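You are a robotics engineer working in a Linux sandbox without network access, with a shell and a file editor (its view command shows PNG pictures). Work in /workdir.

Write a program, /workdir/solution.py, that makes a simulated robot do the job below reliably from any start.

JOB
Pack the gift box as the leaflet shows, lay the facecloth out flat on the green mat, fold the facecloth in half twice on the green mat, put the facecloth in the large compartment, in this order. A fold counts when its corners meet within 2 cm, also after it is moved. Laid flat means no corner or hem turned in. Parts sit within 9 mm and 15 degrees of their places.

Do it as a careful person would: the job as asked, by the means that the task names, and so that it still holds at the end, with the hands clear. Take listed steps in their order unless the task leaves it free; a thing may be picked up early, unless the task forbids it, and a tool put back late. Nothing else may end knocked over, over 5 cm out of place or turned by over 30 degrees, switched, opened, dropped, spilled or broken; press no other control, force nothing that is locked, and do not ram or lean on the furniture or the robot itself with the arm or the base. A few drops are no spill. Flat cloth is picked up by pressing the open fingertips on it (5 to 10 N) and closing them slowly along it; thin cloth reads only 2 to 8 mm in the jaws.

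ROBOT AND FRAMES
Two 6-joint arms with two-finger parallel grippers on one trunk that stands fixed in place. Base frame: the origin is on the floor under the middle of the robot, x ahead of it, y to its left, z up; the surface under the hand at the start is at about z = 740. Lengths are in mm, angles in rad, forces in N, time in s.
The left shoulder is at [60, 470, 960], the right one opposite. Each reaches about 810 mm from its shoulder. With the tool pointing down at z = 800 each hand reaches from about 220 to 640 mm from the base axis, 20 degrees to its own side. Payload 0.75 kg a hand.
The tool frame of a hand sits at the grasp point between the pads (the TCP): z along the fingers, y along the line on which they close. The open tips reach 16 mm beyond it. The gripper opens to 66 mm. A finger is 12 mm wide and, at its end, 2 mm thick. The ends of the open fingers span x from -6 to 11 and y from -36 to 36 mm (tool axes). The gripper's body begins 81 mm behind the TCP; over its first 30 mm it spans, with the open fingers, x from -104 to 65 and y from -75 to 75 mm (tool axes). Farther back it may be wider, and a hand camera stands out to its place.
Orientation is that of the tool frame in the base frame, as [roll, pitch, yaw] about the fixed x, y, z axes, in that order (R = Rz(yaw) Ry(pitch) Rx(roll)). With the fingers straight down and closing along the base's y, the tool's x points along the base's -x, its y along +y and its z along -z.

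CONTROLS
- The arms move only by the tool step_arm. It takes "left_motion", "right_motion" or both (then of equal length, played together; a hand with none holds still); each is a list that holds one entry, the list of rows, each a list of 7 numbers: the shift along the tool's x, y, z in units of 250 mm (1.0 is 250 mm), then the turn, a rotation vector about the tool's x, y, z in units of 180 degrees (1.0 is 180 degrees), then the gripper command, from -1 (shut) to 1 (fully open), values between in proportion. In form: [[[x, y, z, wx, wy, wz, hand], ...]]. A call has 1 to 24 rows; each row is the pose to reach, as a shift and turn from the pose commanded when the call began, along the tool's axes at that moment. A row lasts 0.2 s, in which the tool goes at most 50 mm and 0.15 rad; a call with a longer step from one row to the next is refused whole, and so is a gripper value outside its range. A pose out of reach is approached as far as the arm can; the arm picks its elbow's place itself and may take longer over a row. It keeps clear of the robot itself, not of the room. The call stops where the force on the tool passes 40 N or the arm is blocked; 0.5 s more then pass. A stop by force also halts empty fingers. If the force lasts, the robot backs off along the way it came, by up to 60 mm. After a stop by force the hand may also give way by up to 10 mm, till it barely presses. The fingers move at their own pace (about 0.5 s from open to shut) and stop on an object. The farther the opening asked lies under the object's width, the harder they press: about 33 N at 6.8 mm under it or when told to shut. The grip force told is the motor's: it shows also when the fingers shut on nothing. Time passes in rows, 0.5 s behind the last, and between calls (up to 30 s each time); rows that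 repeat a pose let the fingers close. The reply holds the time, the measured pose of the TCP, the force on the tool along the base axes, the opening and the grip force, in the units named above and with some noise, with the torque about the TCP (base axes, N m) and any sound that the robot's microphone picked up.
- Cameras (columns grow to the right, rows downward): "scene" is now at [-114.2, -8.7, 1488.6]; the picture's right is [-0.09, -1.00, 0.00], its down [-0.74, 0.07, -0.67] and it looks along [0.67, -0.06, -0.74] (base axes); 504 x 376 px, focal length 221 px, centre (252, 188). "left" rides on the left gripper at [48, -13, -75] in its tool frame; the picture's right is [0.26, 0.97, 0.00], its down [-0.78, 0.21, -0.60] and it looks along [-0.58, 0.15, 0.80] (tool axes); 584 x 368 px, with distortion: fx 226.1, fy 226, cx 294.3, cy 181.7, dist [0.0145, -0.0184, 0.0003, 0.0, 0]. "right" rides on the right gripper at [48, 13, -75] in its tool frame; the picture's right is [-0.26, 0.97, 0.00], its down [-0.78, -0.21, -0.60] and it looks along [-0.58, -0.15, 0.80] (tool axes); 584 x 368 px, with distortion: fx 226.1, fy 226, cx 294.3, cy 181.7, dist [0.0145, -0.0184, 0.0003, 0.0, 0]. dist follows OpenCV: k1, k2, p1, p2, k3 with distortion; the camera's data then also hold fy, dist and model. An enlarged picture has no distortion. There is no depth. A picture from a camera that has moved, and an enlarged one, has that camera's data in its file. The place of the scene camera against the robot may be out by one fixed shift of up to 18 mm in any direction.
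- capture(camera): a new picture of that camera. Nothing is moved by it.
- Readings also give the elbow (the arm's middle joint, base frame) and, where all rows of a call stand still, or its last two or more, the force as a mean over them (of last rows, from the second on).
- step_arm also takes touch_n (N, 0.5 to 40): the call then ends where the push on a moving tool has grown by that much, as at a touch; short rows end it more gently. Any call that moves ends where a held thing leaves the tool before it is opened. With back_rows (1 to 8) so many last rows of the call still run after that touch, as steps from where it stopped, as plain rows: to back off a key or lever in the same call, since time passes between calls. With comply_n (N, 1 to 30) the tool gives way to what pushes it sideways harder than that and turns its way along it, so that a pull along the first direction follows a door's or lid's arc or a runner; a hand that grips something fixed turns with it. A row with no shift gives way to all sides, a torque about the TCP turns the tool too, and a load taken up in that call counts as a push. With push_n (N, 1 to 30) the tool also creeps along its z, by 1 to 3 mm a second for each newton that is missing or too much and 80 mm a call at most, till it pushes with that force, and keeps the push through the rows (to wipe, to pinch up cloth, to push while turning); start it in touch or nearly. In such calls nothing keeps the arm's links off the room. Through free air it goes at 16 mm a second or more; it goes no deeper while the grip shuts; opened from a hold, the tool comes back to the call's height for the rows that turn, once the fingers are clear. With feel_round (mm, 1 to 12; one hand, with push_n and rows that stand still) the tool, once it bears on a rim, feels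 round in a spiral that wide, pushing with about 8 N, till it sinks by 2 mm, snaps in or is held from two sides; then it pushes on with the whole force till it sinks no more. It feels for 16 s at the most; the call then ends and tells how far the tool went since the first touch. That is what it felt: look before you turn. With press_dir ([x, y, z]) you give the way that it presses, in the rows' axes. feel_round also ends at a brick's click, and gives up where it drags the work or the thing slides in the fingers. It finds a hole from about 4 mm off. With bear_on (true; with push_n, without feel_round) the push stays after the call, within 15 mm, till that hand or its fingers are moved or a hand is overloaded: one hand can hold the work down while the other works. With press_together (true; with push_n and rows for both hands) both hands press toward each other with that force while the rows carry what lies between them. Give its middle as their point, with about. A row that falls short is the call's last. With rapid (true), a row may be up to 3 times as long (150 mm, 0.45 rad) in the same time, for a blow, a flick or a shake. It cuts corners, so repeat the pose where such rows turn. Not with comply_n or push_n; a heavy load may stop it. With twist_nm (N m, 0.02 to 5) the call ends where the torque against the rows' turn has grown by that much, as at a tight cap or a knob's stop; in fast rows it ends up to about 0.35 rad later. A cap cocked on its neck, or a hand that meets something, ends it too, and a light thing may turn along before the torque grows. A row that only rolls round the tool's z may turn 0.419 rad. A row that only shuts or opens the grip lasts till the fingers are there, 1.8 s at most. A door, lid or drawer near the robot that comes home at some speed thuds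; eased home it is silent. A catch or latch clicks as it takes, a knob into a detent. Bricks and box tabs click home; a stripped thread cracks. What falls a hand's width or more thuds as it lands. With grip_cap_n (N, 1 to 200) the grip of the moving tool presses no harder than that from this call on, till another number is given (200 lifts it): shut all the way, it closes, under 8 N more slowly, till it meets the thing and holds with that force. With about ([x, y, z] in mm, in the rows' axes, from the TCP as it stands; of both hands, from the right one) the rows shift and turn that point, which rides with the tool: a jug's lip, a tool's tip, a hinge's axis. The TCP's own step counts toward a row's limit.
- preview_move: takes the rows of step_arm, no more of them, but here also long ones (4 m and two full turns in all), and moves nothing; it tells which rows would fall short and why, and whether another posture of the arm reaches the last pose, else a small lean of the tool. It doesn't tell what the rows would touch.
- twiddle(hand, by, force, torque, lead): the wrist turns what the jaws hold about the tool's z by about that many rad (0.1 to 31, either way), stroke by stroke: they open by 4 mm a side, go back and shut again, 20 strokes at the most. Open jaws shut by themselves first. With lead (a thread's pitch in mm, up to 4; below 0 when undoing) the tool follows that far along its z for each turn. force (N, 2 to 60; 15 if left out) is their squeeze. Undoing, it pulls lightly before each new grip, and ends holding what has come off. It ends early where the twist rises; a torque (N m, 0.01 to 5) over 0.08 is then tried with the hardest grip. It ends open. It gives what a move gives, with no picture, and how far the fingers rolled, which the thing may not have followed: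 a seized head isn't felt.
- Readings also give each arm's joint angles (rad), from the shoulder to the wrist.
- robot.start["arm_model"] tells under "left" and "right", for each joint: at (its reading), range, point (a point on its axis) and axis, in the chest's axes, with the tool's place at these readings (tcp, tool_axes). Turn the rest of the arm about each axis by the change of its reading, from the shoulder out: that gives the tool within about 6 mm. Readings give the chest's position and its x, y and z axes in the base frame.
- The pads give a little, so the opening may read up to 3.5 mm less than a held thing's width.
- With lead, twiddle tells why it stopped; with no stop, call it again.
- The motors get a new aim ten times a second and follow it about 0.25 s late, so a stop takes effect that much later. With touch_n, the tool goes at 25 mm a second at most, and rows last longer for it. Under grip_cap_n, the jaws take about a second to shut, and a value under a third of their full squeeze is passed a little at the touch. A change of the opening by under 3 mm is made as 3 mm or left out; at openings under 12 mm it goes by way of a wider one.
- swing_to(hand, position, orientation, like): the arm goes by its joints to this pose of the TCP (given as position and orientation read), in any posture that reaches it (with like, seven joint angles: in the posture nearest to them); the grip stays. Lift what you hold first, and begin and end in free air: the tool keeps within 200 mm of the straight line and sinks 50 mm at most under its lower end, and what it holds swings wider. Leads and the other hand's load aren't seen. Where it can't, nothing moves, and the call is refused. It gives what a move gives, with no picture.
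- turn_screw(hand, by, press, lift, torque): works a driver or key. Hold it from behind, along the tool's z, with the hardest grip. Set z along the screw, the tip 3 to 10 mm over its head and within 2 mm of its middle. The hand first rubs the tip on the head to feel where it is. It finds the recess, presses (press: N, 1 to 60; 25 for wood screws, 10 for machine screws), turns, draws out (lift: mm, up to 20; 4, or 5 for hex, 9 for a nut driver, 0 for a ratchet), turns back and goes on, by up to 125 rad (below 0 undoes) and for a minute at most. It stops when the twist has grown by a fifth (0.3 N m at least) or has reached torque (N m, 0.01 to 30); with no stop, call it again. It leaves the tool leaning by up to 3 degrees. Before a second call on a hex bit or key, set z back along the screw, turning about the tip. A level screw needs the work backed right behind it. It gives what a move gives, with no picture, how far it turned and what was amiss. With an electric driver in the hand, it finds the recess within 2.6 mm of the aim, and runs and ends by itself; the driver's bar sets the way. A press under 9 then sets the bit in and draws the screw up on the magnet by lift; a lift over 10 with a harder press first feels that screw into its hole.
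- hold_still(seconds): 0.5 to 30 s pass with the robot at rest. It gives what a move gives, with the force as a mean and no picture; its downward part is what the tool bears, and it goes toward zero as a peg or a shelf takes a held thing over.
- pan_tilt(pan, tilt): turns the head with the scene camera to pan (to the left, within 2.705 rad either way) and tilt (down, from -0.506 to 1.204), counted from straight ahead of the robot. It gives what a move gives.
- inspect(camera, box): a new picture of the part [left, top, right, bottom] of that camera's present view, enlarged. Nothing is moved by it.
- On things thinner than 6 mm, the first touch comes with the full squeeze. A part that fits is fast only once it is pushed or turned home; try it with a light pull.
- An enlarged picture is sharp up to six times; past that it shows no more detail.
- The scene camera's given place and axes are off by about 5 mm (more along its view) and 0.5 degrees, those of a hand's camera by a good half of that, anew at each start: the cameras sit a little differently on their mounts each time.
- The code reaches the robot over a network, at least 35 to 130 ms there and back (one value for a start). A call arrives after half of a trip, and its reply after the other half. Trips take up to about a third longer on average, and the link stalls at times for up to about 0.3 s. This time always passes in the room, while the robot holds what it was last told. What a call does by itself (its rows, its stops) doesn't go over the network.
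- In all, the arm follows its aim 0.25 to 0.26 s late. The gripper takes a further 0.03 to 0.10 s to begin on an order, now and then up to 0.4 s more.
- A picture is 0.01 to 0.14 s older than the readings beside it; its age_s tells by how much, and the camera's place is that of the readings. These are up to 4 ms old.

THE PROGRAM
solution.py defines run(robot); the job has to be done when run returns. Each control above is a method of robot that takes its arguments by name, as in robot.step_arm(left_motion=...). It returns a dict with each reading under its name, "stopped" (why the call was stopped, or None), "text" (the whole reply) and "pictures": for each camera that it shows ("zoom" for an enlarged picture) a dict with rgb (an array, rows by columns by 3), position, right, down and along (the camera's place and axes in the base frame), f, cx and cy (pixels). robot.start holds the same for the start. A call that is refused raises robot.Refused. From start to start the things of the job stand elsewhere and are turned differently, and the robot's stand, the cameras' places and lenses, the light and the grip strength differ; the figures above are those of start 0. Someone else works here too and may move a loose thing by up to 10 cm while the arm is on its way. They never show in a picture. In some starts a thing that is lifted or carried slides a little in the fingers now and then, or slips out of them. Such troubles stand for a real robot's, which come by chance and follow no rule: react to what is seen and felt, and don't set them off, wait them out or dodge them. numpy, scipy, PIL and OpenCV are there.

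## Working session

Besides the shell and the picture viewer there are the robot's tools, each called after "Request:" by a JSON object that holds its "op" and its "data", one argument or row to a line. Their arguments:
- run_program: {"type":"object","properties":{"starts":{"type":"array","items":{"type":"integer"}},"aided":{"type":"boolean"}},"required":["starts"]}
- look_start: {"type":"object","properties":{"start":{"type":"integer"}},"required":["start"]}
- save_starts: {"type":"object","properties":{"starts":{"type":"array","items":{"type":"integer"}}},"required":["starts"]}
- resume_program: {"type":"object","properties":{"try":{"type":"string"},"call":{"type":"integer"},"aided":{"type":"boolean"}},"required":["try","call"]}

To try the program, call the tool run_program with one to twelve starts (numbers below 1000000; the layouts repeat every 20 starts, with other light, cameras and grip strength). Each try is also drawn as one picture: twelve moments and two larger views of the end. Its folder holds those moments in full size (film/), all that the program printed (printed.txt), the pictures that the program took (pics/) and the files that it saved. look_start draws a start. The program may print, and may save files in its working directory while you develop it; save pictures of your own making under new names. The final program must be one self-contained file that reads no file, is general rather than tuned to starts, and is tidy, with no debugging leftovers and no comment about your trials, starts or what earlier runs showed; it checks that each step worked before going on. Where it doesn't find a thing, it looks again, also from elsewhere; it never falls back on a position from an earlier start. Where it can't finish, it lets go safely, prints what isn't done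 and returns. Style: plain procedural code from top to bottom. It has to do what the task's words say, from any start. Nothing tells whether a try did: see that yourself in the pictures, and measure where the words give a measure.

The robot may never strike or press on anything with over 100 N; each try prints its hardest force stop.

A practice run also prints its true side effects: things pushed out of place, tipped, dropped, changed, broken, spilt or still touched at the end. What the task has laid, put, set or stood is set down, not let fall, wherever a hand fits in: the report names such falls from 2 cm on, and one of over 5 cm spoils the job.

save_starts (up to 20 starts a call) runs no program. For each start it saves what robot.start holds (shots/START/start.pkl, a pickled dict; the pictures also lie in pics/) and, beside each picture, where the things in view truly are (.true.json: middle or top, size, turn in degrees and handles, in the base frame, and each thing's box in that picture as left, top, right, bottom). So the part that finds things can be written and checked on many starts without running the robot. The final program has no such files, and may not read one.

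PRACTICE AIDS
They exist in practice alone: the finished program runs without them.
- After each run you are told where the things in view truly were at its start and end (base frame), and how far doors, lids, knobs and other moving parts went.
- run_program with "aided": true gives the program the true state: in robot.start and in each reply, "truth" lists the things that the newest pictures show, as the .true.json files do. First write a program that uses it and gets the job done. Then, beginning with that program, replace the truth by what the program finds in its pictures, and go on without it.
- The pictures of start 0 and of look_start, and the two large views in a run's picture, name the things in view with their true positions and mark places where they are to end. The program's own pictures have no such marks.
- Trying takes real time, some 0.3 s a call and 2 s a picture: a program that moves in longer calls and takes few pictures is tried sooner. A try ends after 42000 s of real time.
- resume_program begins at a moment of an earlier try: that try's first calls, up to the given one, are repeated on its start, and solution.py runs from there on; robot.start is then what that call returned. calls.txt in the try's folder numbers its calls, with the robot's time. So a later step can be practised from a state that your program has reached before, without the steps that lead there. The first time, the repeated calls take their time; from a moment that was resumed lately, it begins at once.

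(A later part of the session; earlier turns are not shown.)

```bash
cd /workdir; cat dev/m5_clothsee.py
```

```text
# ---------------------------------------------------------------- seeing the cloth

SIDE = 288.0                                # of the facecloth's outline
PITCH = 1.5                                 # of a top view


def disc(radius):
    size = 2 * int(round(radius)) + 1
    return cv2.getStructuringElement(cv2.MORPH_ELLIPSE, (size, size))


def morph(mask, operation, radius):
    return cv2.morphologyEx(mask.astype(np.uint8), operation, disc(radius)) > 0


def largest_part(mask):
    labels, count = ndimage.label(mask)
    return labels == np.argmax(np.bincount(labels.ravel(), minlength=2)[1:]) + 1


def tint(view, sigma=0.8):
    """log(green / red) and log(blue / green), counted from what this camera makes of the mat."""
    return np.diff(log_colour(view, sigma), axis=2) - S['mat_tint'][view['name']]


def cloth_mask(view, region):
    """The facecloth's pixels, yellow with white stripes, within the outline of the points `region`."""
    scale = view['focal'][0] / norm(np.mean(region, axis=0) - view['frame'][:3, 3])
    green, blue = np.moveaxis(tint(view), 2, 0)
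    on, level = hull_mask(view, mat_corners(-3)), blur(view['rgb'][..., 1], 0.8)
    allowed = hull_mask(view, region) & clear_of_fingers(view) & (green < -0.27) & (green > -0.95)
    allowed &= on | (level > 0.3 * np.percentile(level[allowed], 90)) if allowed.any() else False
    yellow = morph(allowed & (blue < -0.36), cv2.MORPH_OPEN, 1.5 * scale)
    yellow &= largest_part(morph(yellow, cv2.MORPH_CLOSE, 11 * scale))
    if not yellow.any():
        return yellow
    bright = view['rgb'][..., 1] > 0.8 * np.median(view['rgb'][..., 1][yellow])
    white = morph(allowed & bright & (blue > -0.01), cv2.MORPH_OPEN, 2 * scale) & morph(yellow, cv2.MORPH_DILATE, 14 * scale)
    between = allowed & morph(yellow | white, cv2.MORPH_CLOSE, 11 * scale)
    rims = allowed & (green < -0.32) & on & (bright | morph(yellow, cv2.MORPH_DILATE, 16 * scale))
    rims = morph(rims, cv2.MORPH_OPEN, 1.2 * scale)
    return ndimage.binary_fill_holes(largest_part(morph(yellow | white | between | rims, cv2.MORPH_CLOSE, 2 * scale)))


def grain(view):
    """The fine texture of a picture, at an even contrast."""
    level = np.log(view['rgb'][..., :2].mean(axis=2) + 8)
    detail = blur(level, 0.6) - blur(level, 2.2)
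    return detail / np.sqrt(blur(detail ** 2, 2.5) + 2e-5) * clear_of_fingers(view)


def relief(views, mask, origin, normal, depths):
    """The places of the first view's masked pixels, by matching the views on planes `depths` along `normal`."""
    low, high = np.maximum([columns.min() - 8, rows.min() - 8], 0), np.array([columns.max(), rows.max()]) + 9
    crop = np.s_[low[1]:high[1], low[0]:high[0]]
    grains = [grain(view) for view in views]
    own, inside, eye = grains[0][crop], mask[crop].astype(np.float32), views[0]['frame'][:3, 3]
    frame_corners = vec((0, 0), (1, 0), (1, 1), (0, 1)) * (high - low)
    lines, scores = sight_lines(views[0], frame_corners + low), []
    for depth in depths:
        on_plane = eye + lines * (((origin - eye) @ normal + depth) / (lines @ normal))[:, None]
        agree = energy = 0
        for view, other in zip(views[1:], grains[1:]):
            warp = cv2.getPerspectiveTransform(np.float32(frame_corners), np.float32(project(view, on_plane)))
            other = cv2.warpPerspective(other, warp, own.shape[::-1], flags=cv2.INTER_LINEAR | cv2.WARP_INVERSE_MAP)
            agree, energy = agree + own * other, energy + (own ** 2 * (other != 0) + other ** 2) / 2
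        scores.append(sum(share * blur(agree * inside, sigma) / (blur(energy * inside, sigma) + 0.05) for sigma, share in ((2.5, 0.6), (7, 0.4))))
    depth, score = np.zeros((2, *own.shape), np.float32)
    depth[mask[crop]], score[mask[crop]] = peaks(np.array(scores)[:, mask[crop]].T, depths)
    sure = score > 0.4
    sure &= abs(depth - ndimage.median_filter(nearest_values(depth, sure), 15)) < 6
    patches = ndimage.label(sure & (ndimage.morphological_gradient(nearest_values(depth, sure), 3) < 8))[0]
    sure = (patches > 0) & (np.bincount(patches.ravel())[patches] > 120)
    depth = cv2.medianBlur(nearest_values(depth, sure), 5)[mask[crop]]
    lines = sight_lines(views[0], np.c_[columns, rows])
    return eye + lines * (((origin - eye) @ normal + depth) / (lines @ normal))[:, None]


def nearest_values(image, known):
    """The image with every unknown pixel taken from the nearest known one."""
    return image[tuple(ndimage.distance_transform_edt(~known, return_distances=False, return_indices=True))]


def top_view(points, floor):
    """The cloth from straight above: heights over `floor` on a grid, and its outline (anticlockwise, every mm)."""
    origin = points[:, :2].min(axis=0) - 30
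    cells = np.round((points[:, :2] - origin) / PITCH).astype(int)
    height = np.full(cells.max(axis=0) + 21, -99, np.float32)
    np.maximum.at(height, tuple(cells.T), points[:, 2] - floor)
    seen = height > -99
    mask = ndimage.binary_fill_holes(largest_part(morph(morph(seen, cv2.MORPH_CLOSE, 2), cv2.MORPH_OPEN, 1)))
    rim = max(cv2.findContours(mask.astype(np.uint8), cv2.RETR_EXTERNAL, cv2.CHAIN_APPROX_NONE)[0], key=len)[:, 0, ::-1]
    rim = ndimage.gaussian_filter1d(origin + PITCH * rim, 1.2, axis=0, mode='wrap')
    length = np.r_[0, np.cumsum(np.linalg.norm(np.diff(rim, axis=0), axis=1))]
    outline = np.stack([np.interp(np.arange(length[-1]), length, rim[:, k]) for k in (0, 1)], axis=1)
    return dict(origin=origin, mask=mask, height=nearest_values(height, seen) * mask, outline=outline, floor=floor,
                area=mask.sum() * PITCH ** 2, middle=np.r_[origin + PITCH * np.argwhere(mask).mean(axis=0), floor])


def top_values(cloth, key, points):
    return sample(cloth[key], ((np.asarray(points)[..., :2] - cloth['origin']) / PITCH)[..., ::-1])


def fit_line(points):
    """Middle, direction (from the first point toward the last) and scatter of a run of points."""
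    middle = points.mean(axis=0)
    _, spread, axes = np.linalg.svd(points - middle, full_matrices=False)
    return middle, axes[0] * np.sign(axes[0] @ (points[-1] - points[0])), spread[-1] / np.sqrt(len(points))


def crossing(a, u, b, v):
    return a + u * np.linalg.lstsq(np.c_[u, -v], b - a, rcond=None)[0][0]


def outline_corners(cloth):
    """The outline's convex corners, each with a `doubt` that is low for a true corner lying single and flat."""
    outline, found = cloth['outline'], []
    back, ahead = (unit(np.roll(outline, k, axis=0) - outline) for k in (24, -24))
    bend = np.degrees(np.arctan2(ahead[:, 0] * back[:, 1] - ahead[:, 1] * back[:, 0], np.sum(ahead * back, axis=1))) % 360
    for k in np.nonzero((bend == ndimage.minimum_filter1d(bend, 31, mode='wrap')) & (bend < 148))[0]:
        (a, u, rough_a), (b, v, rough_b) = (fit_line(outline[(k + sense * np.arange(6, 42)) % len(outline)]) for sense in (1, -1))
        tip, inward = crossing(a, u, b, v), np.r_[unit(u + v), 0]
        blunt, angle = norm(tip - outline[k]), np.degrees(np.arccos(np.clip(u @ v, -1, 1)))
        tip = np.r_[tip if blunt < 6 else outline[k], cloth['floor']]
        heights = top_values(cloth, 'height', [tip[:2] + s * u + t * v for s in range(6, 40, 4) for t in range(6, 46 - s, 4)])
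        doubt = abs(angle - 90) / 12 + max(0, blunt - 3) / 3 + (rough_a + rough_b) / 1.5 + max(0, np.percentile(heights, 80) - 7) / 4
        found.append(dict(tip=tip, inward=inward, sides=(np.r_[u, 0], np.r_[v, 0]), angle=angle, height=float(np.median(heights)), doubt=doubt))
    return sorted(found, key=lambda corner: corner['doubt'])


def table_region():
    """The space in which the cloth may lie: the mat, the table to its left, and a little more."""
    return np.array([on_mat(x, y, z) for x in (-215, 260) for y in (-215, 330) for z in (TABLE, TABLE + 70)])


def compartment(height):
    """The corners of the large compartment, on its floor and so high over it."""
    return np.array([in_box(x, y, BOX_FLOOR + z) for x in (WALL - BOX_LONG, DIVIDER_X[0]) for y in (-BOX_WIDE, BOX_WIDE) for z in (0, height)])


def rough_outline(region):
    """Points round the cloth as the head camera sees it, taken to lie on the mat."""
    view = look_at(region, 0)
    mask = cloth_mask(view, region)
    if mask.sum() < 300:
        raise RuntimeError('the facecloth was not found')
    rim = cv2.findContours(mask.astype(np.uint8), cv2.RETR_EXTERNAL, cv2.CHAIN_APPROX_NONE)[0][0][::6, 0]
    return on_level(view, rim, MAT_TOP + 6)


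def survey_poses(hand, points):
    """Three hand poses, as near and as steep as may be, from which all these points are seen."""
    target = (points.min(axis=0) + points.max(axis=0)) / 2
    out = unit((target - S['shoulder'][hand]) * (1, 1, 0))
    side, options = np.cross(UP, out), []
    for reach, slant, turn, dip in itertools.product((280, 340, 400, 460, 520, 580), (5, 15, 25, 33), (0, -30, 30, -60, 60), (13, 17, 21, 25)):
        eye = target + reach * (np.cos(np.radians(slant)) * UP - np.sin(np.radians(slant)) * out)
        eyes = [eye + reach * (a * side - b * out) for a, b in ((0.14, 0.05), (0, 0), (-0.1, 0.11))]
        pose = camera_pose(hand, eye, target, bearing(out) + turn, dip)
        if reachable(hand, pose):
            cost = reach + 5 * slant + abs(turn) / 2 + 100 * max(0, 10 - free_margin(hand, pose, points))
            options.append((cost, eyes, bearing(out) + turn, dip))
    for _, eyes, yaw, dip in sorted(options, key=lambda option: option[0]):
        poses = [camera_pose(hand, eye, target, yaw, dip) for eye in eyes]
        if all(reachable(hand, pose) for pose in poses):
            return poses
    raise RuntimeError('the facecloth lies out of reach')


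def survey_cloth(hand='left'):
    """Look at the lying cloth from three places and return its top view."""
    rough, views = rough_outline(table_region()), []
    for pose in survey_poses(hand, rough):
        go(hand, pose, 66, step=40, turn=7.5, rest=2)
        views.append(look_at(rough, 60, hand))
        told = views[-1]['frame']
        close, found = align_view(views[-1], ['mat'], 4)
        if close < max(40, 0.7 * found):
            views[-1]['frame'] = told
    views = views[1:] + views[:1]
    mask = cloth_mask(views[0], np.r_[table_region()])
    cloth = top_view(relief(views, mask, on_mat(0, 0), UP, np.arange(-9, 100, 1.5)), MAT_TOP)
    cloth['corners'] = outline_corners(cloth)
    return cloth


def flat_view(height=3.0):
    """The top view of a cloth that lies low on the mat, from the head camera alone."""
    region = np.r_[mat_corners(60), mat_corners(60, MAT_TOP + 30)]
    view = look_at(region, 0)
    follow('mat', view)
    rows, columns = np.nonzero(cloth_mask(view, mat_corners(120)))
    if len(rows) < 300:
        rows, columns = np.nonzero(cloth_mask(view := look_at(table_region(), 0), table_region()))
    if len(rows) < 300:
        raise RuntimeError('the facecloth was not found')
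    cloth = top_view(on_level(view, np.c_[columns, rows], MAT_TOP + height), MAT_TOP)
    cloth['corners'] = outline_corners(cloth)
    return cloth


def corner_toward(cloth, direction):
    """The point of the outline that lies farthest toward this bearing on the mat."""
    way = heading(S['mat'][2] + direction)[:2]
    return np.r_[cloth['outline'][np.argmax(cloth['outline'] @ way)] + way, cloth['floor']]


def nearest_rim(cloth, point):
    return np.r_[cloth['outline'][np.argmin(np.linalg.norm(cloth['outline'] - point[:2], axis=1))], cloth['floor']]


def square_corners(cloth):
    """Near right, near left, far left and far right corner."""
    return np.array([corner_toward(cloth, direction) for direction in (-135, 135, 45, -45)])


def hem_lengths(cloth):
    """Of the near, left, far and right hem."""
    corners = square_corners(cloth)
    return np.linalg.norm(np.roll(corners, -1, axis=0) - corners, axis=1)


def bulge(cloth):
    """How far the outline strays from the straight lines between the four corners."""
    corners = np.float32(square_corners(cloth)[:, :2])
    return max(abs(cv2.pointPolygonTest(corners, (float(x), float(y)), True)) for x, y in cloth['outline'][::4])


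def lies_flat(cloth):
    """Whether the whole square of the cloth is seen, with no corner or hem turned in."""
    return cloth['area'] > 0.985 * SIDE ** 2 and abs(hem_lengths(cloth) - SIDE + 2.5).max() < 13.5 and bulge(cloth) < 16


def lies_in_place(cloth):
    """Whether the spread cloth lies wholly on the mat, and near enough for the right hand."""
    return abs(seen_from('mat', square_corners(cloth))[:, :2]).max() < MAT_HALF + 10 and seen_from('mat', cloth['middle'])[0] < 0
```

```bash
cd /workdir; sed -n 1,260p dev/m6_cloth.py
```

```text
# ---------------------------------------------------------------- handling the cloth

CLOTH_GRIP = 18.0                           # N


def tips_now(hand):
    return carry(tool_now(hand), (0, 0, TIP))


def tips_pose(point, yaw, lean):
    """The hand pose with the fingertips at this point; `lean` is a level vector in degrees."""
    pose = np.r_[point, yaw, lean[:2]]
    return shifted(pose, -TIP * pose_frame(pose)[:3, 2])


def outward(hand, point):
    return unit((point[:3] - S['shoulder'][hand]) * (1, 1, 0))


def has_room(hand, pose):
    """Whether the fingers and the gripper's body, which is a cross seen from them, keep off the box, the goods and the other hand."""
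    skin, other = S['skin'][hand], HANDS[hand == 'left']
    points = carry(pose_frame(pose), np.r_[skin[(abs(skin[:, 0]) < 50) | (abs(skin[:, 1]) < 40)], finger_skin(44)])
    return clearance(points) > 8 and distance.cdist(points, carry(tool_now(other), S['skin'][other])).min() > 35


def hold_pose(hand, point, yaw, lean=(0, 0, 0)):
    """A pose with the fingertips at this point, or near it, that leans outward as far as the arm's reach calls for."""
    for extra in sorted(range(-30, 85, 2), key=abs):
        pose = tips_pose(point, yaw, lean + extra * outward(hand, point))
        if reachable(hand, pose):
            return pose
    out = outward(hand, point)
    return within_reach(hand, tips_pose(point, bearing(out) + np.clip(wrap(yaw - bearing(out)), -120, 120), 40 * out))


def pinch_pose(hand, point, across):
    """A pose with both fingertips down at the point, closing at right angles to the bearing `across` if it can; or None."""
    out, options = bearing(outward(hand, point)), []
    for half_turn, swerve, lean in itertools.product((0, 180), (0, -10, 10, -20, 20, -30, 30, -45, 45, -60, 60), range(-30, 46, 3)):
        yaw = out + wrap(across + half_turn + swerve - out)
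        options.append((2 * abs(swerve) + abs(lean) + abs(yaw - out) / 6, yaw, lean))
    for _, yaw, lean in sorted(options):
        pose = tips_pose(point + 6 * abs(np.sin(np.radians(lean))) * UP, yaw, lean * heading(yaw))
        if all(reachable(hand, shifted(pose, z * UP)) and has_room(hand, shifted(pose, z * UP)) for z in (-6, 60)):
            return pose
    return None


def holds_cloth(hand):
    return opening(hand) > 1.2 and S['reply'][hand + '_finger_force'] > 2.5


def squeeze(*hands):
    """Jaws that have stopped on soft folds may press only lightly; under a cap on the grip they follow the cloth as it gives."""
    set_jaws({hand: 0 for hand in hands}, grip_cap_n=CLOTH_GRIP)


def slipped():
    return 'left the tool' in (S['reply']['stopped'] or '')


def gather(hand):
    """Shut the fingers slowly along the cloth on which they press."""
    for _ in range(6):
        S['width'][hand] = opening(hand)
        if set_jaws({hand: 0}, 1 + int(opening(hand) / 8)) or not slipped():
            break
    return not S['reply']['stopped']


def pinch(poses, height, width=34.0, lift=30.0):
    """Press open fingertips on cloth that lies so high over the poses, shut them slowly and lift a little."""
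    def raised(by):
        return {hand: within_reach(hand, shifted(pose, by * UP)) for hand, pose in poses.items()}

    if any(pose is None for pose in poses.values()):
        return False
    if not move_hands([raised(height + 100), raised(height + 35)], widths={hand: width for hand in poses}, step=40, turn=7.5):
        return False
    settle(*poses, within=2, tries=1)
    for depth in (3, 6, 9):
        if not move_hands([raised(height + 5), raised(-depth)], step=12, grip_cap_n=200) or not all(map(gather, poses)):
            return False
        squeeze(*poses)
        log('pinch', depth, [(opening(h), S['reply'][h + '_finger_force'], S['reply'][h + '_ft_force'][2], round(float(tips_now(h)[2] - MAT_TOP), 1)) for h in poses])  #D
        for _ in range(2):
            move_hands([raised(lift)], widths={hand: 0 for hand in poses}, step=12)
        poses = {hand: pose for hand, pose in poses.items() if not holds_cloth(hand)}
        if not poses:
            return True
        width = min(width + 8, 66)
        set_jaws({hand: width for hand in poses})
    return False


def grip_pose(hand, point, body):
    """The pose for a pinch whose ridge runs toward the bearing `body`; remembers that way in the hand."""
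    pose = pinch_pose(hand, point, body)
    S['body'][hand] = 0.0 if pose is None else wrap(body - pose[3])
    return pose


def yaw_for(hand, body_bearing, point):
    """The yaw at which the held cloth leaves the fingers toward this bearing, within the wrist's range."""
    out = bearing(outward(hand, point))
    return out + np.clip(wrap(body_bearing - S['body'][hand] - out), -140, 140)


def side_pose(point, back):
    """The right hand level, camera below, pointing to the left at this point from so far back."""
    return pose_at(point - (0, back, 0), 75, 90, 90)


def block(middle, half_x, half_y, below, above):
    return np.array([middle + (x, y, z) for x in (-half_x, half_x) for y in (-half_y, half_y) for z in (-below, above)])


def lowest_point(near):
    """The lowest tip of the hanging cloth and the way up from it, from three pictures of the right hand."""
    sights = []
    for aside in (-45, 45, 0):
        go('right', side_pose(near + (aside, 0, 10), 175), 66, rest=2)
        view = look('right')
        rows, columns = np.nonzero(cloth_mask(view, block(near, 130, 110, 45, 220)))
        if len(rows) < 200:
            return None, None
        lines = sight_lines(view, np.c_[columns, rows])
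        sights.append((view['frame'][:3, 3], unit(lines[np.argsort(lines[:, 2] / lines[:, 1])[:6]].mean(axis=0))))
    across = np.concatenate([np.eye(3) - np.outer(line, line) for _, line in sights])
    aims = np.concatenate([eye - line * (line @ eye) for eye, line in sights])
    tip = np.linalg.lstsq(across, aims, rcond=None)[0]
    eye = sights[-1][0]
    spokes = eye + lines * (tip[1] - eye[1]) / lines[:, 1:2] - tip
    ring = spokes[abs(np.linalg.norm(spokes, axis=1) - 24) < 5]
    log('tip', tip, 'residual', norm(across @ tip - aims), 'true', corners()[corners()[:, 2].argmin()], 'ring', len(ring))
    if norm(across @ tip - aims) > 5 or len(ring) < 20:
        return tip, None
    return tip, unit(ring.mean(axis=0))


def take_lowest_corner():
    """The left hand lifts the cloth clear, and the right one takes the corner that hangs lowest."""
    near = vec(S['box'][0] - 95, S['mat'][1] - 90, TABLE + 150)
    rise, top = tips_now('left') * (1, 1, 0) + (MAT_TOP + 200) * UP, near + (0, 25, 370)
    go('left', [hold_pose('left', rise, S['aim']['left'][3]), hold_pose('left', top, yaw_for('left', -90, top))], step=35)
    go('right', [pose_at(near + vec(0, -230, 110), 60, 30, 90), pose_at(near + vec(0, -195, 40), 75, 80, 90)], 66, step=40, turn=7.5)
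    reaches = itertools.cycle((6, 20, 34))
    for _ in range(8):
        tip, inward = lowest_point(near) if holds_cloth('left') else (None, None)
        if tip is None:
            return False
        if np.any(abs(tip - near - (0, 0, 15)) > (38, 55, 30)):
            top += np.clip(near - tip, -60, 60)
            go('left', hold_pose('left', top, S['aim']['left'][3]), step=15, rest=8)
        elif inward is not None:
            grip = tip + 20 * inward
            go('right', side_pose(grip, 90))
            settle('right', within=2, tries=1)
            go('right', side_pose(grip, -next(reaches)), step=15, rest=1, grip_cap_n=200)
            set_jaws({'right': 0}, 3)
            squeeze('right')
            log('grab', opening('right'), S['reply']['right_finger_force'])  #D
            if holds_cloth('right'):
                S['body']['right'] = 0.0
                return holds_cloth('left')
            go('right', side_pose(grip, 100), 66)
    return False


def pair_poses(left_tips, right_tips, line, splay=0.0):
    """Both hands' poses for holding the cloth, which runs from the right one toward the bearing `line`.

    `splay` turns the hands toward the cloth where it trails on the right of that line.
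    """
    holds = zip(HANDS, (left_tips, right_tips), (line + 180 + splay, line - splay))
    return {hand: hold_pose(hand, point, yaw_for(hand, body, point)) for hand, point, body in holds}


def move_hands(path, **options):
    """Take the hands through a list of poses for each of them."""
    return move({hand: [poses[hand] for poses in path] for hand in path[0]}, **options)


def move_pair(path, **options):
    """True if both hands went through these poses and still hold the cloth."""
    return move_hands(path, **options) and all(map(holds_cloth, path[0]))


def tent_poses(x, z, span, splay=0, left_rise=0):
    right = on_mat(-130, -130, MAT_TOP + z) + x * heading(-10)
    return pair_poses(right + np.sqrt(span ** 2 - left_rise ** 2) * heading(80) + left_rise * UP, right, 80, splay)


def lay_tent():
    """Stretch the cloth between two opposite corners and drag it down, so that a third corner trails away from the robot."""
    span = hands_apart()
    start = tent_poses(100, 300, 0.93 * span)
    move_pair([{hand: (S['aim'][hand] + start[hand]) / 2 for hand in HANDS}, start], step=25, turn=5)
    span = stretch(lambda span: tent_poses(100, 300, span), span)
    if not move_pair([tent_poses(165, 225, span)], step=20, rest=3):
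        return False
    snap('tent', [tips_now('left'), tips_now('right'), on_mat(100, 50)], 60)  #D
    return move_pair([tent_poses(150, 175, span), tent_poses(50, 85, span, 10), tent_poses(0, 60, span, 20, -50)], step=18)


def hands_apart():
    return norm(tips_now('left') - tips_now('right'))


def stretch(poses_at, span):
    """Part the hands from this span until the cloth holds them back; returns the span that keeps it taut."""
    while span < 400 and move_pair([poses_at(span)], step=10, rest=1) and span - hands_apart() < 7:
        span += 18
    log('stretch', span, hands_apart())
    return hands_apart() + 5


def sheet_poses(x, z, span):
    """Both hands across the mat, `span` apart; x and z are one value for both, or the left hand's and the right one's."""
    x, z = np.broadcast_to(x, 2), np.broadcast_to(z, 2)
    half = np.sqrt(span ** 2 - np.ptp(x) ** 2 - np.ptp(z) ** 2) / 2
    return pair_poses(on_mat(x[0], half - 4, MAT_TOP + z[0]), on_mat(x[1], -half - 4, MAT_TOP + z[1]), 90 + S['mat'][2])


def far_corners():
    """How far ahead on the mat the far hem ends on the left and on the right."""
    H['ftag'] = 'held'  #D
    outline = seen_from('mat', np.insert(flat_view()['outline'], 2, MAT_TOP, axis=1))
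    H['ftag'] = 'flat'  #D
    left, right = (outline[abs(outline[:, 1] - y) < 20, 0].max(initial=0) for y in (85, -85))
    return (left + right) / 2 + vec(0.7, -0.7) * (left - right)


def lay_square():
    """Stretch the cloth between two neighbouring corners and drag it down toward the robot, till its far hem lands in place."""
    span, hanging = min(hands_apart(), 230), vec(270, 258)
    start = sheet_poses(0, 305, span)
    move_pair([{hand: (S['aim'][hand] + start[hand]) / 2 for hand in HANDS}, start], step=25, turn=5)
    span = stretch(lambda span: sheet_poses(0, 305, span), span + 15)
    for attempt in range(4):
        if not move_pair([sheet_poses(x, hanging + 32, span) for x in (60, 140)], step=20, rest=4):
            return
        snap('sheet', [tips_now('left'), tips_now('right'), on_mat(130, 0)], 60)  #D
        path = [(137, hanging + 16), (123, hanging - 2), (77, hanging - 32), (100 - hanging / 2, hanging / 2), (143 - hanging, 38), (127 - hanging, 13)]
        if not move_pair([sheet_poses(x, z, span) for x, z in path], step=18):
            return
        short = 127 - far_corners()
        log('LAY', attempt, hanging, 'short', short)  #D
        if abs(short).max() < 14 or attempt == 3 or short.max() > 110:
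            return
        move_pair([sheet_poses(x, z, span) for x, z in ((-90, 90), (-20, 220))], step=25)
        hanging = np.clip(hanging - 0.85 * short, 190, 280)


def tips_aim(hand):
    return carry(pose_frame(S['aim'][hand]), (0, 0, TIP))
```

```bash
cd /workdir; sed -n 260,500p dev/m6_cloth.py; cat dev/x_common.py dev/x18.py dev/x21.py dev/harness.py dev/b.sh dev/lg.sh
```

```text
def let_go(*hands):
    """Open the hands, draw them back along their fingers, and raise them."""
    set_jaws({hand: 30 for hand in hands}, 2)
    back = {hand: shifted(S['aim'][hand], -28 * pose_frame(S['aim'][hand])[:3, 2]) for hand in hands}
    move({hand: [back[hand], within_reach(hand, shifted(back[hand], 90 * UP))] for hand in hands}, step=20)


def put_down():
    """Lower whatever the hands still hold onto the mat, let go of it, and take them away."""
    shut = [hand for hand in HANDS if S['width'][hand] < 5]
    holding = [hand for hand in shut if holds_cloth(hand)]
    height = max([tips_aim(hand)[2] - MAT_TOP for hand in holding], default=0)
    if len(holding) == 2 and height > 70:
        move_pair([sheet_poses(x, z, min(hands_apart(), 240)) for x, z in ((80, 250), (-110, 15))], step=20)
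    elif len(holding) == 1 and height > 45:
        hand = holding[0]
        park(HANDS[hand == 'left'])
        stops = [(20, -30, min(height, 340)), (-110, -100 * MIRROR[hand], 12)][int(height < 120):]
        go(hand, [hold_pose(hand, on_mat(x, y, MAT_TOP + z), S['aim'][hand][3]) for x, y, z in stops], step=20)
    if shut:
        let_go(*shut)
    park(*HANDS)


def corner_pose(cloth, corner):
    """The left hand's pose for pinching a corner: along a hem where it lies flat, else along the line to the cloth's middle."""
    if corner['doubt'] < 4 and corner['angle'] > 72:
        hem = max(corner['sides'], key=lambda side: abs(side @ outward('left', corner['tip'])))
        return grip_pose('left', corner['tip'] + 28 * corner['inward'], bearing(hem))
    inward = unit(cloth['middle'] - corner['tip'])
    return grip_pose('left', corner['tip'] + (26 if corner['doubt'] < 4 else 18) * inward, bearing(inward))


def pinch_corner(skip):
    """The left hand pinches the corner of the lying cloth that promises best, or a later one."""
    def rank(corner):
        spot = corner['tip'] + 26 * corner['inward']
        awkward = seen_from('mat', spot)[:2].min() < 15 - MAT_HALF or spot[0] < 250
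        return awkward, corner['doubt'] if cloth['area'] > 0.5 * SIDE ** 2 else -norm(corner['tip'] - cloth['middle'])

    cloth = survey_cloth()
    corners = [corner for corner in sorted(cloth['corners'], key=rank)[:4] if corner_pose(cloth, corner) is not None]
    return any(pinch({'left': corner_pose(cloth, corner)}, corner['height']) for corner in (corners * 12)[skip:skip + 1])


def pinch_apex():
    """The left hand lets go of its corner and takes the one that trails, a neighbour of the right hand's."""
    let_go('left')
    held, corners = tips_now('right'), survey_cloth()['corners']
    for corner in [corner for corner in corners if 150 < norm(corner['tip'] - held) < 300][:1]:
        hem = max(corner['sides'], key=lambda side: side @ (held - corner['tip']))
        return pinch({'left': grip_pose('left', corner['tip'] + 28 * corner['inward'], bearing(hem))}, corner['height'])
    return False


def fetch_cloth():
    """The right hand brings the cloth back onto the mat if it lies in the box or over its wall."""
    for _ in range(4):
        view = look_at(compartment(70), 20)
        inside = ndimage.distance_transform_edt(cloth_mask(view, compartment(70)))
        spots = carry(place_frame(S['box']), level_grid((-130, -50), (-60, 71), BOX_FLOOR, 10).reshape(-1, 3))
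        depths = sample(inside, project(view, spots + 12 * UP)) * norm(spots[0] - view['frame'][:3, 3]) / view['focal'][0]
        if depths.max() < 8:
            return
        if pinch({'right': grip_pose('right', spots[depths.argmax()], S['box'][2] + 90)}, 30, 44):
            go('right', [hold_pose('right', in_box(-90, y, TABLE + z), S['aim']['right'][3]) for y, z in ((20, 200), (40, 370))], step=25)
        put_down()


def flatten_cloth():
    """Open the cloth out and lay it down, again and again until it lies flat on the mat; returns its top view."""
    misses = 0
    for _ in range(14):
        fetch_cloth()
        cloth = flat_view()
        if lies_flat(cloth) and lies_in_place(cloth):
            return cloth
        misses = 0 if pinch_corner(misses) else misses + 1
        if not misses and take_lowest_corner() and lay_tent() and pinch_apex():
            lay_square()
        put_down()
    raise RuntimeError('the facecloth does not lie flat')


def first_fold(cloth):
    """Pinch the middles of the side hems, lift the cloth doubled, and drag it down away from the robot.

    The fold is a little askew, which shifts the upper layer to the right: in the second fold it lies inside and gains length.
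    """
    near_right, near_left, far_left, far_right = square_corners(cloth)
    right, left = (nearest_rim(cloth, (near + far) / 2 + nearer * unit(near - far))
                   for near, far, nearer in ((near_right, far_right, 9.5), (near_left, far_left, 2)))
    along = unit(left - right)
    poses = {'right': grip_pose('right', right + 20 * along, bearing(along)), 'left': grip_pose('left', left - 20 * along, bearing(-along))}
    log('fold poses', poses, bearing(along))  #D
    if not pinch(poses, 5, 44):
        return False
    span, x = hands_apart(), seen_from('mat', (left + right) / 2)[0]
    move_pair([sheet_poses(x, 160, span), sheet_poses(-150, 160, span)], step=20)
    span = stretch(lambda span: sheet_poses(-185, 150, span), span + 10)
    if not move_pair([sheet_poses(-185, 145, span)], rest=2):
        return False
    settle(*HANDS, within=8, tries=0)
    snap('hang', [tips_now('left'), tips_now('right'), on_mat(-150, 0)], 60)  #D
    path = [(14, 124), (55, 90), (95, 55), (135, 25), (160, 12), (175, 8)]
    return move_pair([sheet_poses(dragged - 185, z, span) for dragged, z in path], step=15)


def scoop_pose(hand, lower_tip, inward, width, yaw):
    """The pose that leans toward `inward` as far as the gripper's body allows, with the lower fingertip at this point."""
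    tilt = min(55, 45 + width / 4)
    across = np.cos(np.radians(tilt)) * inward + np.sin(np.radians(tilt)) * UP
    return hold_pose(hand, lower_tip + (width / 2 + 2) * across, yaw, tilt * inward)


def scoop(hand, edge, inward, depth, width):
    """Slide the lower finger over the mat under an edge and shut the upper one on it; returns where it gripped."""
    def pose(x, z, opened=width):
        return scoop_pose(hand, edge + x * inward + z * UP, inward, opened, wrap(bearing(inward) + 90, 180))

    def lag():
        return tips_aim(hand) - tips_now(hand)

    go(hand, [within_reach(hand, shifted(pose(-17, 0), z * UP)) for z in (130, 20)], width, step=40, turn=7.5)
    settle(hand, within=1.5, tries=2)
    go(hand, [pose(-17, 6), pose(-17, -2)], step=8)
    level = -2 - lag()[2]
    log('scoop probe', level, lag(), S['reply'][hand + '_ft_force'])  #D
    go(hand, pose(-7, level), step=4)
    log('scoop trial', lag(), S['reply'][hand + '_ft_force'])  #D
    level += min(0, lag()[2]) - 0.5
    go(hand, [pose(-3, level), pose(depth, level)], step=4)
    log('scoop in', lag(), S['reply'][hand + '_ft_force'])  #D
    if lag() @ inward > 6:
        go(hand, pose(depth, level + 3), rest=1)
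    go(hand, pose(depth, level), grip_cap_n=200)
    H['tag'] = 'edge'; look(hand); H['tag'] = None  #D
    for _ in range(4):
        widths = [*np.arange(opening(hand) - 6, 9, -6), 0]
        play({hand: [pose(depth, level + 1, max(opened, 10)) for opened in widths]}, {hand: widths})
        if not slipped():
            break
    squeeze(hand)
    return tips_now(hand)


def short_end(cloth, side):
    """The near corner at the left (1) or right (-1) end of the folded cloth, and the way along that end."""
    near, far = (corner_toward(cloth, side * direction) for direction in (135, 45))
    return near, unit(nearest_rim(cloth, near + 85 * unit(far - near)) - near)


def lean_back(hand, point, way, yaw, most):
    """A pose at the point with the wrist ahead of the fingers toward `way`, by `most` degrees or as many as it can."""
    poses = (tips_pose(point, yaw, -lean * way) for lean in np.arange(most, -30, -3))
    return next((pose for pose in poses if reachable(hand, pose)), None) if most else None


def slip_off(hand, way, width, aside):
    """Open, lower finger nearly still, then draw the fingers off the held edge: so far toward `way`, and up."""
    tool = pose_frame(S['aim'][hand])
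    upper = tool[:3, 1] * -np.sign(tool[:3, 1] @ way)
    opened = within_reach(hand, shifted(S['aim'][hand], 0.3 * (width - opening(hand)) * (upper @ UP * UP + 0.4 * upper)))
    go(hand, opened, width, step=3, rest=1)
    first = shifted(opened, aside * way + 8 * UP)
    go(hand, [within_reach(hand, shifted(first, z * UP + extra * way)) for z, extra in ((0, 0), (35, 8), (110, 8))], step=10)


def take_end(hand, cloth, depth, width):
    """Scoop up the folded cloth's end on this hand's side, and look that no layer stays behind.

    Returns how far the grip lies from the near corner, along that end and inward; or None.
    """
    side = -MIRROR[hand]
    for attempt in range(3):
        corner, along = short_end(cloth, side)
        inward = side * np.cross(along, UP)
        gripped = scoop(hand, corner + (52 - 7 * attempt) * along, inward, depth, width) - corner
        low = S['aim'][hand]
        go(hand, [within_reach(hand, shifted(low, x * inward + z * UP)) for x, z in ((2, 20), (22, 70))], step=12)
        H['ftag'] = 'lifted'  #D
        stayed = top_values(flat_view(), 'mask', [corner + s * along + t * inward for s in (5, 10, 15) for t in (12, 18, 24)]).mean()
        H['ftag'] = 'flat'; log('TAKE', hand, opening(hand), 'stayed', stayed, gripped @ along, gripped @ inward, stack())  #D
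        if holds_cloth(hand) and stayed < 0.4:
            return gripped @ along, gripped @ inward
        go(hand, [shifted(low, 20 * UP), shifted(low, 8 * UP)], step=12)
        slip_off(hand, -inward, width, depth + 10)
        park(hand)
        cloth = flat_view()
    return None


def second_fold(cloth):
    """Take both layers at the strip's left end, draw the strip away from the box, and turn that half over like a page."""
    grip = take_end('left', cloth, 30, 40)
    if grip is None:
        return False
    pull = BOX_WIDE + 168 - seen_from('box', corner_toward(cloth, -135))[1]
    go('left', shifted(S['aim']['left'], (pull + 22) * heading(S['mat'][2] + 90) - 50 * UP), step=12)
    H['ftag'] = 'pulled'  #D
    corner, along = short_end(flat_view(), -1)
    H['ftag'] = 'flat'; log('PULLED', stack())  #D
    start, end = tips_aim('left') * (1, 1, 0) + MAT_TOP * UP, corner + (grip[0] + 1) * along + (grip[1] - 2) * np.cross(UP, along)
    way, yaw = unit(end - start), bearing(along)
    path = [hold_pose('left', start + share * (end - start) + z * UP, yaw, lean * way) for share, z, lean in ((0.25, 62, 28), (0.5, 88, 5))]
    path += [lean_back('left', start + share * (end - start) + z * UP, way, yaw, lean) for share, z, lean in ((0.8, 62, 25), (0.97, 30, 42), (1, 18, 42))]
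    go('left', path[:4], step=12)
    settle('left', within=2, tries=1)
    go('left', path[4], step=12)
    snap('turn', [start, end], 90); log('TURNED', stack(), S['aim']['left'], tips_now('left') - tips_aim('left'))  #D
    held = holds_cloth('left')
    slip_off('left', way, 36, 30)
    return held


def stow_cloth(cloth):
    """Take all four layers at their hems, lift the packet over the wall and drag it down in the large compartment."""
    def pose(y, z, lean):
        return hold_pose('right', in_box(grip[0] - 139.5, y, BOX_FLOOR + z), S['box'][2], lean * heading(S['box'][2] + 90))

    grip = take_end('right', cloth, 36, 50)
    if grip is None:
        return False
    here, deeper = seen_from('box', tips_aim('right'))[1], grip[1] - 39
    go('right', [pose(here + 5, 100, 35), pose(here + 10, 185, 25), pose(80, 185, 5), pose(80, 140 - deeper, 0)], step=15, rest=3)
    snap('carry', [tips_now('right'), in_box(-67, 60)], 90)  #D
    go('right', [pose(*step) for step in ((72, 113 - deeper, 3), (38, 78 - deeper, 12), (2, 45, 20), (deeper - 20, 20, 22), (deeper - 27, 14, 22))], step=12)
    snap('carry', [tips_now('right'), in_box(-67, 60)], 90); log('LAID', stack('box'))  #D
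    held = holds_cloth('right')
    slip_off('right', heading(S['box'][2] - 90), 60, 8)
    return held

def snapmat(tag):
    H['tag'] = tag; v = look_at(mat_corners(), 70); cloth_log(tag); H['tag'] = None; return v
def calib_or_resume(resumed):
    if not resumed:
        log('calib', calibrate()); set_gauge(); ckpt('cal')
    S['skin'] = {hand: np.concatenate(body_parts(hand)) for hand in HANDS}
    if not S.get('goods'): S['goods'] = {name: cell_frame(name) for name in GOODS}
_survey = survey_cloth
def survey_cloth(hand='left'):
    H['tag'] = 'sv'; c = _survey(hand); H['tag'] = None
    H.setdefault('tops', []).append(dict(call=H['calls'], cloth=c, truth=corners() if H['truth'] else None))
    log('survey area %.2f' % (c['area'] / SIDE ** 2), [(np.round(k['tip'][:2]).astype(int).tolist(), round(float(k['doubt']), 1), round(k['height'])) for k in c['corners'][:5]])
    return c
def grip_log(tag):
    c = corners()
    log(tag, {h: (opening(h), S['reply'][h + '_finger_force'], np.round(np.linalg.norm(c - tips_now(h), axis=1)).astype(int).tolist()) for h in HANDS if S['width'][h] < 5})
_flat_view = flat_view
def flat_view(height=3.0):
    tag = H.get('ftag', 'flat'); H['tag'] = tag; c = _flat_view(height); H['tag'] = None; cloth_log(tag)
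    H.setdefault('tops', []).append(dict(call=H['calls'], cloth=c, truth=corners() if H['truth'] else None, open=lies_open()))
    log(tag, 'area %.3f' % (c['area'] / SIDE ** 2), 'hems', hem_lengths(c), 'bulge %.0f' % bulge(c), 'mid', seen_from('mat', c['middle'])[:2], 'flat', lies_flat(c), 'open', lies_open())
    return c
def lies_open(): return H['truth']['facecloth']['lies_open'] if H['truth'] else ''
def flat_log(tag):
    H['ftag'] = tag; c = flat_view(); H['ftag'] = 'flat'; return c
def snap(tag, points, margin):
    if H['truth']: H['tag'] = tag; look_at(points, margin); cloth_log(tag); H['tag'] = None
def traced(name):
    f = globals()[name]
    def g(*a, **k):
        r = f(*a, **k)
        if H['truth']: grip_log('%s -> %s' % (name, r if isinstance(r, (bool, np.bool_)) else ''))
        else: log(name, r if isinstance(r, (bool, np.bool_)) else '')
        return r
    globals()[name] = g
for _n in ('pinch', 'take_lowest_corner', 'lay_tent', 'lay_square'): traced(_n)
def true_frame(t): return frame(rot_z(np.radians(t['yaw'])) @ rot_y(np.radians(t['tilt'])), t['centre'])
def true_good(name): return true_frame(truth_all()[name])
def tagged(tag, f, *a):
    H['tag'] = tag; v = f(*a); H['tag'] = None; return v
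def gap_text(name, want):
    if not H['truth']: return ''
    t = true_good(name); d = seen_from('box', t[:3, 3]) - seen_from('box', want[:3, 3])
    yaw = 0 if is_can(name) else wrap(bearing(t[:3, 1]) - bearing(want[:3, 1]), 180)
    return 'd %s y%.0f t%.0f' % (d, yaw, np.degrees(np.arccos(np.clip(t[:3, 2] @ want[:3, 2], -1, 1))))
_play = play
def play(paths, widths, **options):
    if len(S.get('goods', ())) == 7 and H.get('watch'):
        for hand, poses in paths.items():
            gap, k = min((clearance(carry(pose_frame(p), S['skin'][hand])), k) for k, p in enumerate(poses))
            if gap < 5: log('CLOSE', hand, round(gap), poses[k], traceback.extract_stack()[-4].name)
    return _play(paths, widths, **options)
_pinch_corner = pinch_corner
def pinch_corner(skip):
    if time.time() - H['t0'] > H.get('limit', 1e9): raise RuntimeError('time limit')
    return _pinch_corner(skip)
def stack(frame='mat'):
    c = seen_from(frame, corners()) - (0, 0, MAT_TOP); return c[np.lexsort((c[:, 2], c[:, 1] > c[:, 1].mean() + 60))].round().astype(int).tolist()
def spread():
    c = corners(); return '3d %.0f xy %.0f' % tuple(max(norm((a - b)[:k]) for a in c for b in c) for k in (3, 2))
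def peek(tag, points=None):
    H['tag'] = tag; look_at(mat_corners() if points is None else points, 30); H['tag'] = None; log('PEEK', tag, stack(), lies_open())
def hem_view(cloth):
    H['tag'] = 'hem'; q = square_corners(cloth); look_at([q[0], q[1], q[0] + (40, 0, 0), q[1] + (40, 0, 0)], 15); H['tag'] = None
def fold1_text():
    r0, r1, l0, l1 = np.array(stack(), float)
    return 'a %.0f b %.0f sR %.0f sL %.0f' % (r0[0] - r1[0], l0[0] - l1[0], r0[1] - r1[1], l0[1] - l1[1])
def close_views(tag, hand, point):
    for turn, slant in ((0, 5), (35, 35)):
        out = heading(bearing(outward(hand, point)) + turn)
        pose = camera_pose(hand, point + 190 * (np.cos(np.radians(slant)) * UP - np.sin(np.radians(slant)) * out), point, bearing(out))
        if reachable(hand, pose) and has_room(hand, pose):
            go(hand, [within_reach(hand, shifted(pose, 70 * UP)), pose], 66, rest=2, step=40); H['tag'] = tag; look_at([point], 60, hand); H['tag'] = None
    park(hand)
def back_end(cloth, resumed, k=''):
    if 'fold' not in resumed:
        ok = first_fold(cloth); put_down(); cloth = flat_log('fold1'); log('STACK1', ok, fold1_text(), stack()); hem_view(cloth); ckpt('fold1%s' % k)
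        if not ok or not 0.5 < cloth['area'] / SIDE ** 2 < 0.58: return 'f1'
    if 'fold2' not in resumed:
        ok = second_fold(cloth); put_down(); cloth = flat_log('fold2'); log('STACK2', ok, spread(), stack())
        if not ok or cloth['area'] / SIDE ** 2 > 0.33: return 'f2'
        close_views('packet', 'right', short_end(cloth, -1)[0] + 10 * UP); ckpt('fold2%s' % k)
    ok = stow_cloth(cloth); put_down(); H['tag'] = 'stowed'; look_at_box(); H['tag'] = None; log('STACK3', ok, spread(), stack('box'))
    close_views('boxed', 'right', corners().mean(axis=0))
    return spread()
def experiment(resumed):
    calib_or_resume(resumed); H['watch'] = True; H['limit'] = 2400; out = []
    try:
        for k in range(9):
            cloth = flatten_cloth(); log('ACCEPT', lies_open(), stack()); ckpt('fine%d' % k); out.append(back_end(cloth, '', k))
    finally: print(out)


# ======== dev harness
import pickle, time, os, traceback
np.set_printoptions(precision=1, suppress=True, linewidth=220)
H = dict(calls=0, views=[], truth=None, t0=time.time(), log=open('log.txt', 'w'))
def log(*a):
    print(f"[{H['calls']} {S['reply'].get('clock',0):.0f}s {time.time()-H['t0']:.0f}r]", *a, file=H['log'], flush=True)
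class Rec:
    def __init__(s, r): s.r = r; s.start = r.start; s.Refused = r.Refused; s.see(r.start)
    def see(s, x):
        if x.get('truth'):
            H['truth'] = H['truth'] or {}
            for t in x['truth']: H['truth'][t['name'] + ('' if 'centre' in t else '_top')] = t
    def __getattr__(s, n):
        def f(**k):
            H['calls'] += 1
            x = getattr(s.r, n)(**k); s.see(x)
            if x.get('stopped'): log('STOP', n, x['stopped'])
            for line in x.get('text', '').split('\n'):
                if 'sound' in line or 'short' in line: log('TEXT', line[:200])
            return x
        return f
_make_view = make_view
def make_view(name, picture):
    v = _make_view(name, picture)
    H['views'].append(dict(call=H['calls'], view=dict(v), truth=truth_all(), tools={h: tool_now(h) for h in HANDS}, widths={h: opening(h) for h in HANDS}, tag=H.get('tag'),
                           mat=S.get('mat'), box=S.get('box')))
    return v
def gauge():
    if 'gauge' in S: return S['gauge']
    return np.eye(4)
def set_gauge():
    T = H['truth']
    if not T: return
    a, b = np.array(T['green mat']['centre']), np.array(T['gift box']['centre'])
    R = rot_z(np.radians(bearing(S['mat'][:2] - S['box'][:2]) - bearing(a - b)))
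    S['gauge'] = frame(R, np.r_[(S['mat'][:2] + S['box'][:2]) / 2 - (R @ (a + b) / 2)[:2], 0])
    log('gauge', S['gauge'][:3, 3], np.degrees(rotvec(R)), 'dist err', norm(S['mat'][:2] - S['box'][:2]) - norm((a - b)[:2]))
def truth_all():
    out = {}
    for n, t in (H['truth'] or {}).items():
        t = dict(t)
        for k in ('centre', 'own_corners', 'corners'):
            if k in t: t[k] = carry(gauge(), t[k])
        if 'yaw' in t: t['yaw'] += np.degrees(rotvec(gauge())[2])
        out[n] = t
    return out
def corners(): return truth_all()['facecloth']['own_corners']
def cloth_log(tag=''):
    if not H['truth']: return
    c = corners(); log('cloth', tag, np.round(c).astype(int).tolist(), 'sides', np.round([norm(c[i] - c[i - 1]) for i in (1, 2, 3, 0)]).astype(int).tolist(), H['truth']['facecloth']['lies_open'])
def show(tag, h):
    log(tag, h, 'aim', S['aim'][h], 'err', tool_now(h)[:3, 3] - S['aim'][h][:3], 'F', S['reply'][h + '_ft_force'], 'w', opening(h), S['reply'][h + '_finger_force'])
def ckpt(name):
    S['reply'] = S['robot'].hold_still(seconds=0.5)
    pickle.dump(({k: v for k, v in S.items() if k not in ('robot', 'overview')}, H['calls'], H['truth']), open(f'ck_{name}.pkl', 'wb')); log('CKPT', name, H['calls'])
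def begin(robot):
    """fresh start, or the checkpoint whose readings equal robot.start"""
    robot = Rec(robot)
    if robot.start.get('clock', 0) == 0:
        start_robot(robot); return None
    import glob
    for f in sorted(glob.glob('/workdir/runs/*/ck_*.pkl'), reverse=True):
        s, calls, truth = pickle.load(open(f, 'rb'))
        r = s['reply']
        if abs(r['clock'] - robot.start['clock']) < 0.3 and all(norm(np.subtract(r[h + '_position'], robot.start[h + '_position'])) < 0.5 for h in HANDS):
            S.update(s); S['robot'] = robot; S['reply'] = robot.start; H['calls'] = calls; H['truth'] = {**(truth or {}), **(H['truth'] or {})} or None; log('resumed', f); return f
    raise Exception('no checkpoint')
def run(robot):
    try:
        experiment(begin(robot))
    except Exception:
        log(traceback.format_exc()); print(traceback.format_exc().split('\n')[-2][:200])
    pickle.dump(dict(views=H['views'], tops=H.get('tops'), S={k: v for k, v in S.items() if k not in ('robot', 'overview')}), open('data.pkl', 'wb'))
    log('end')
#!/bin/bash
# build dev solution: modules + harness + experiment file
cd /workdir; cat dev/m[0-9]_*.py dev/harness.py "$@" > solution.py; python3 -m py_compile solution.py && date
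#!/bin/bash
# lg.sh run regex [width]
for d in /workdir/runs/$1_start*; do echo "== ${d##*_}"; grep -E "$2" $d/log.txt | sed 's/array//g; s/^\[\([0-9]*\) [^]]*\]/\1/; s/  */ /g; s/, /,/g; s/\(\.[0-9][0-9][0-9]\)[0-9]*/\1/g; s/the commanded pose.*//; s/step_arm stopped in //' | cut -c1-${3:-130}; done
```

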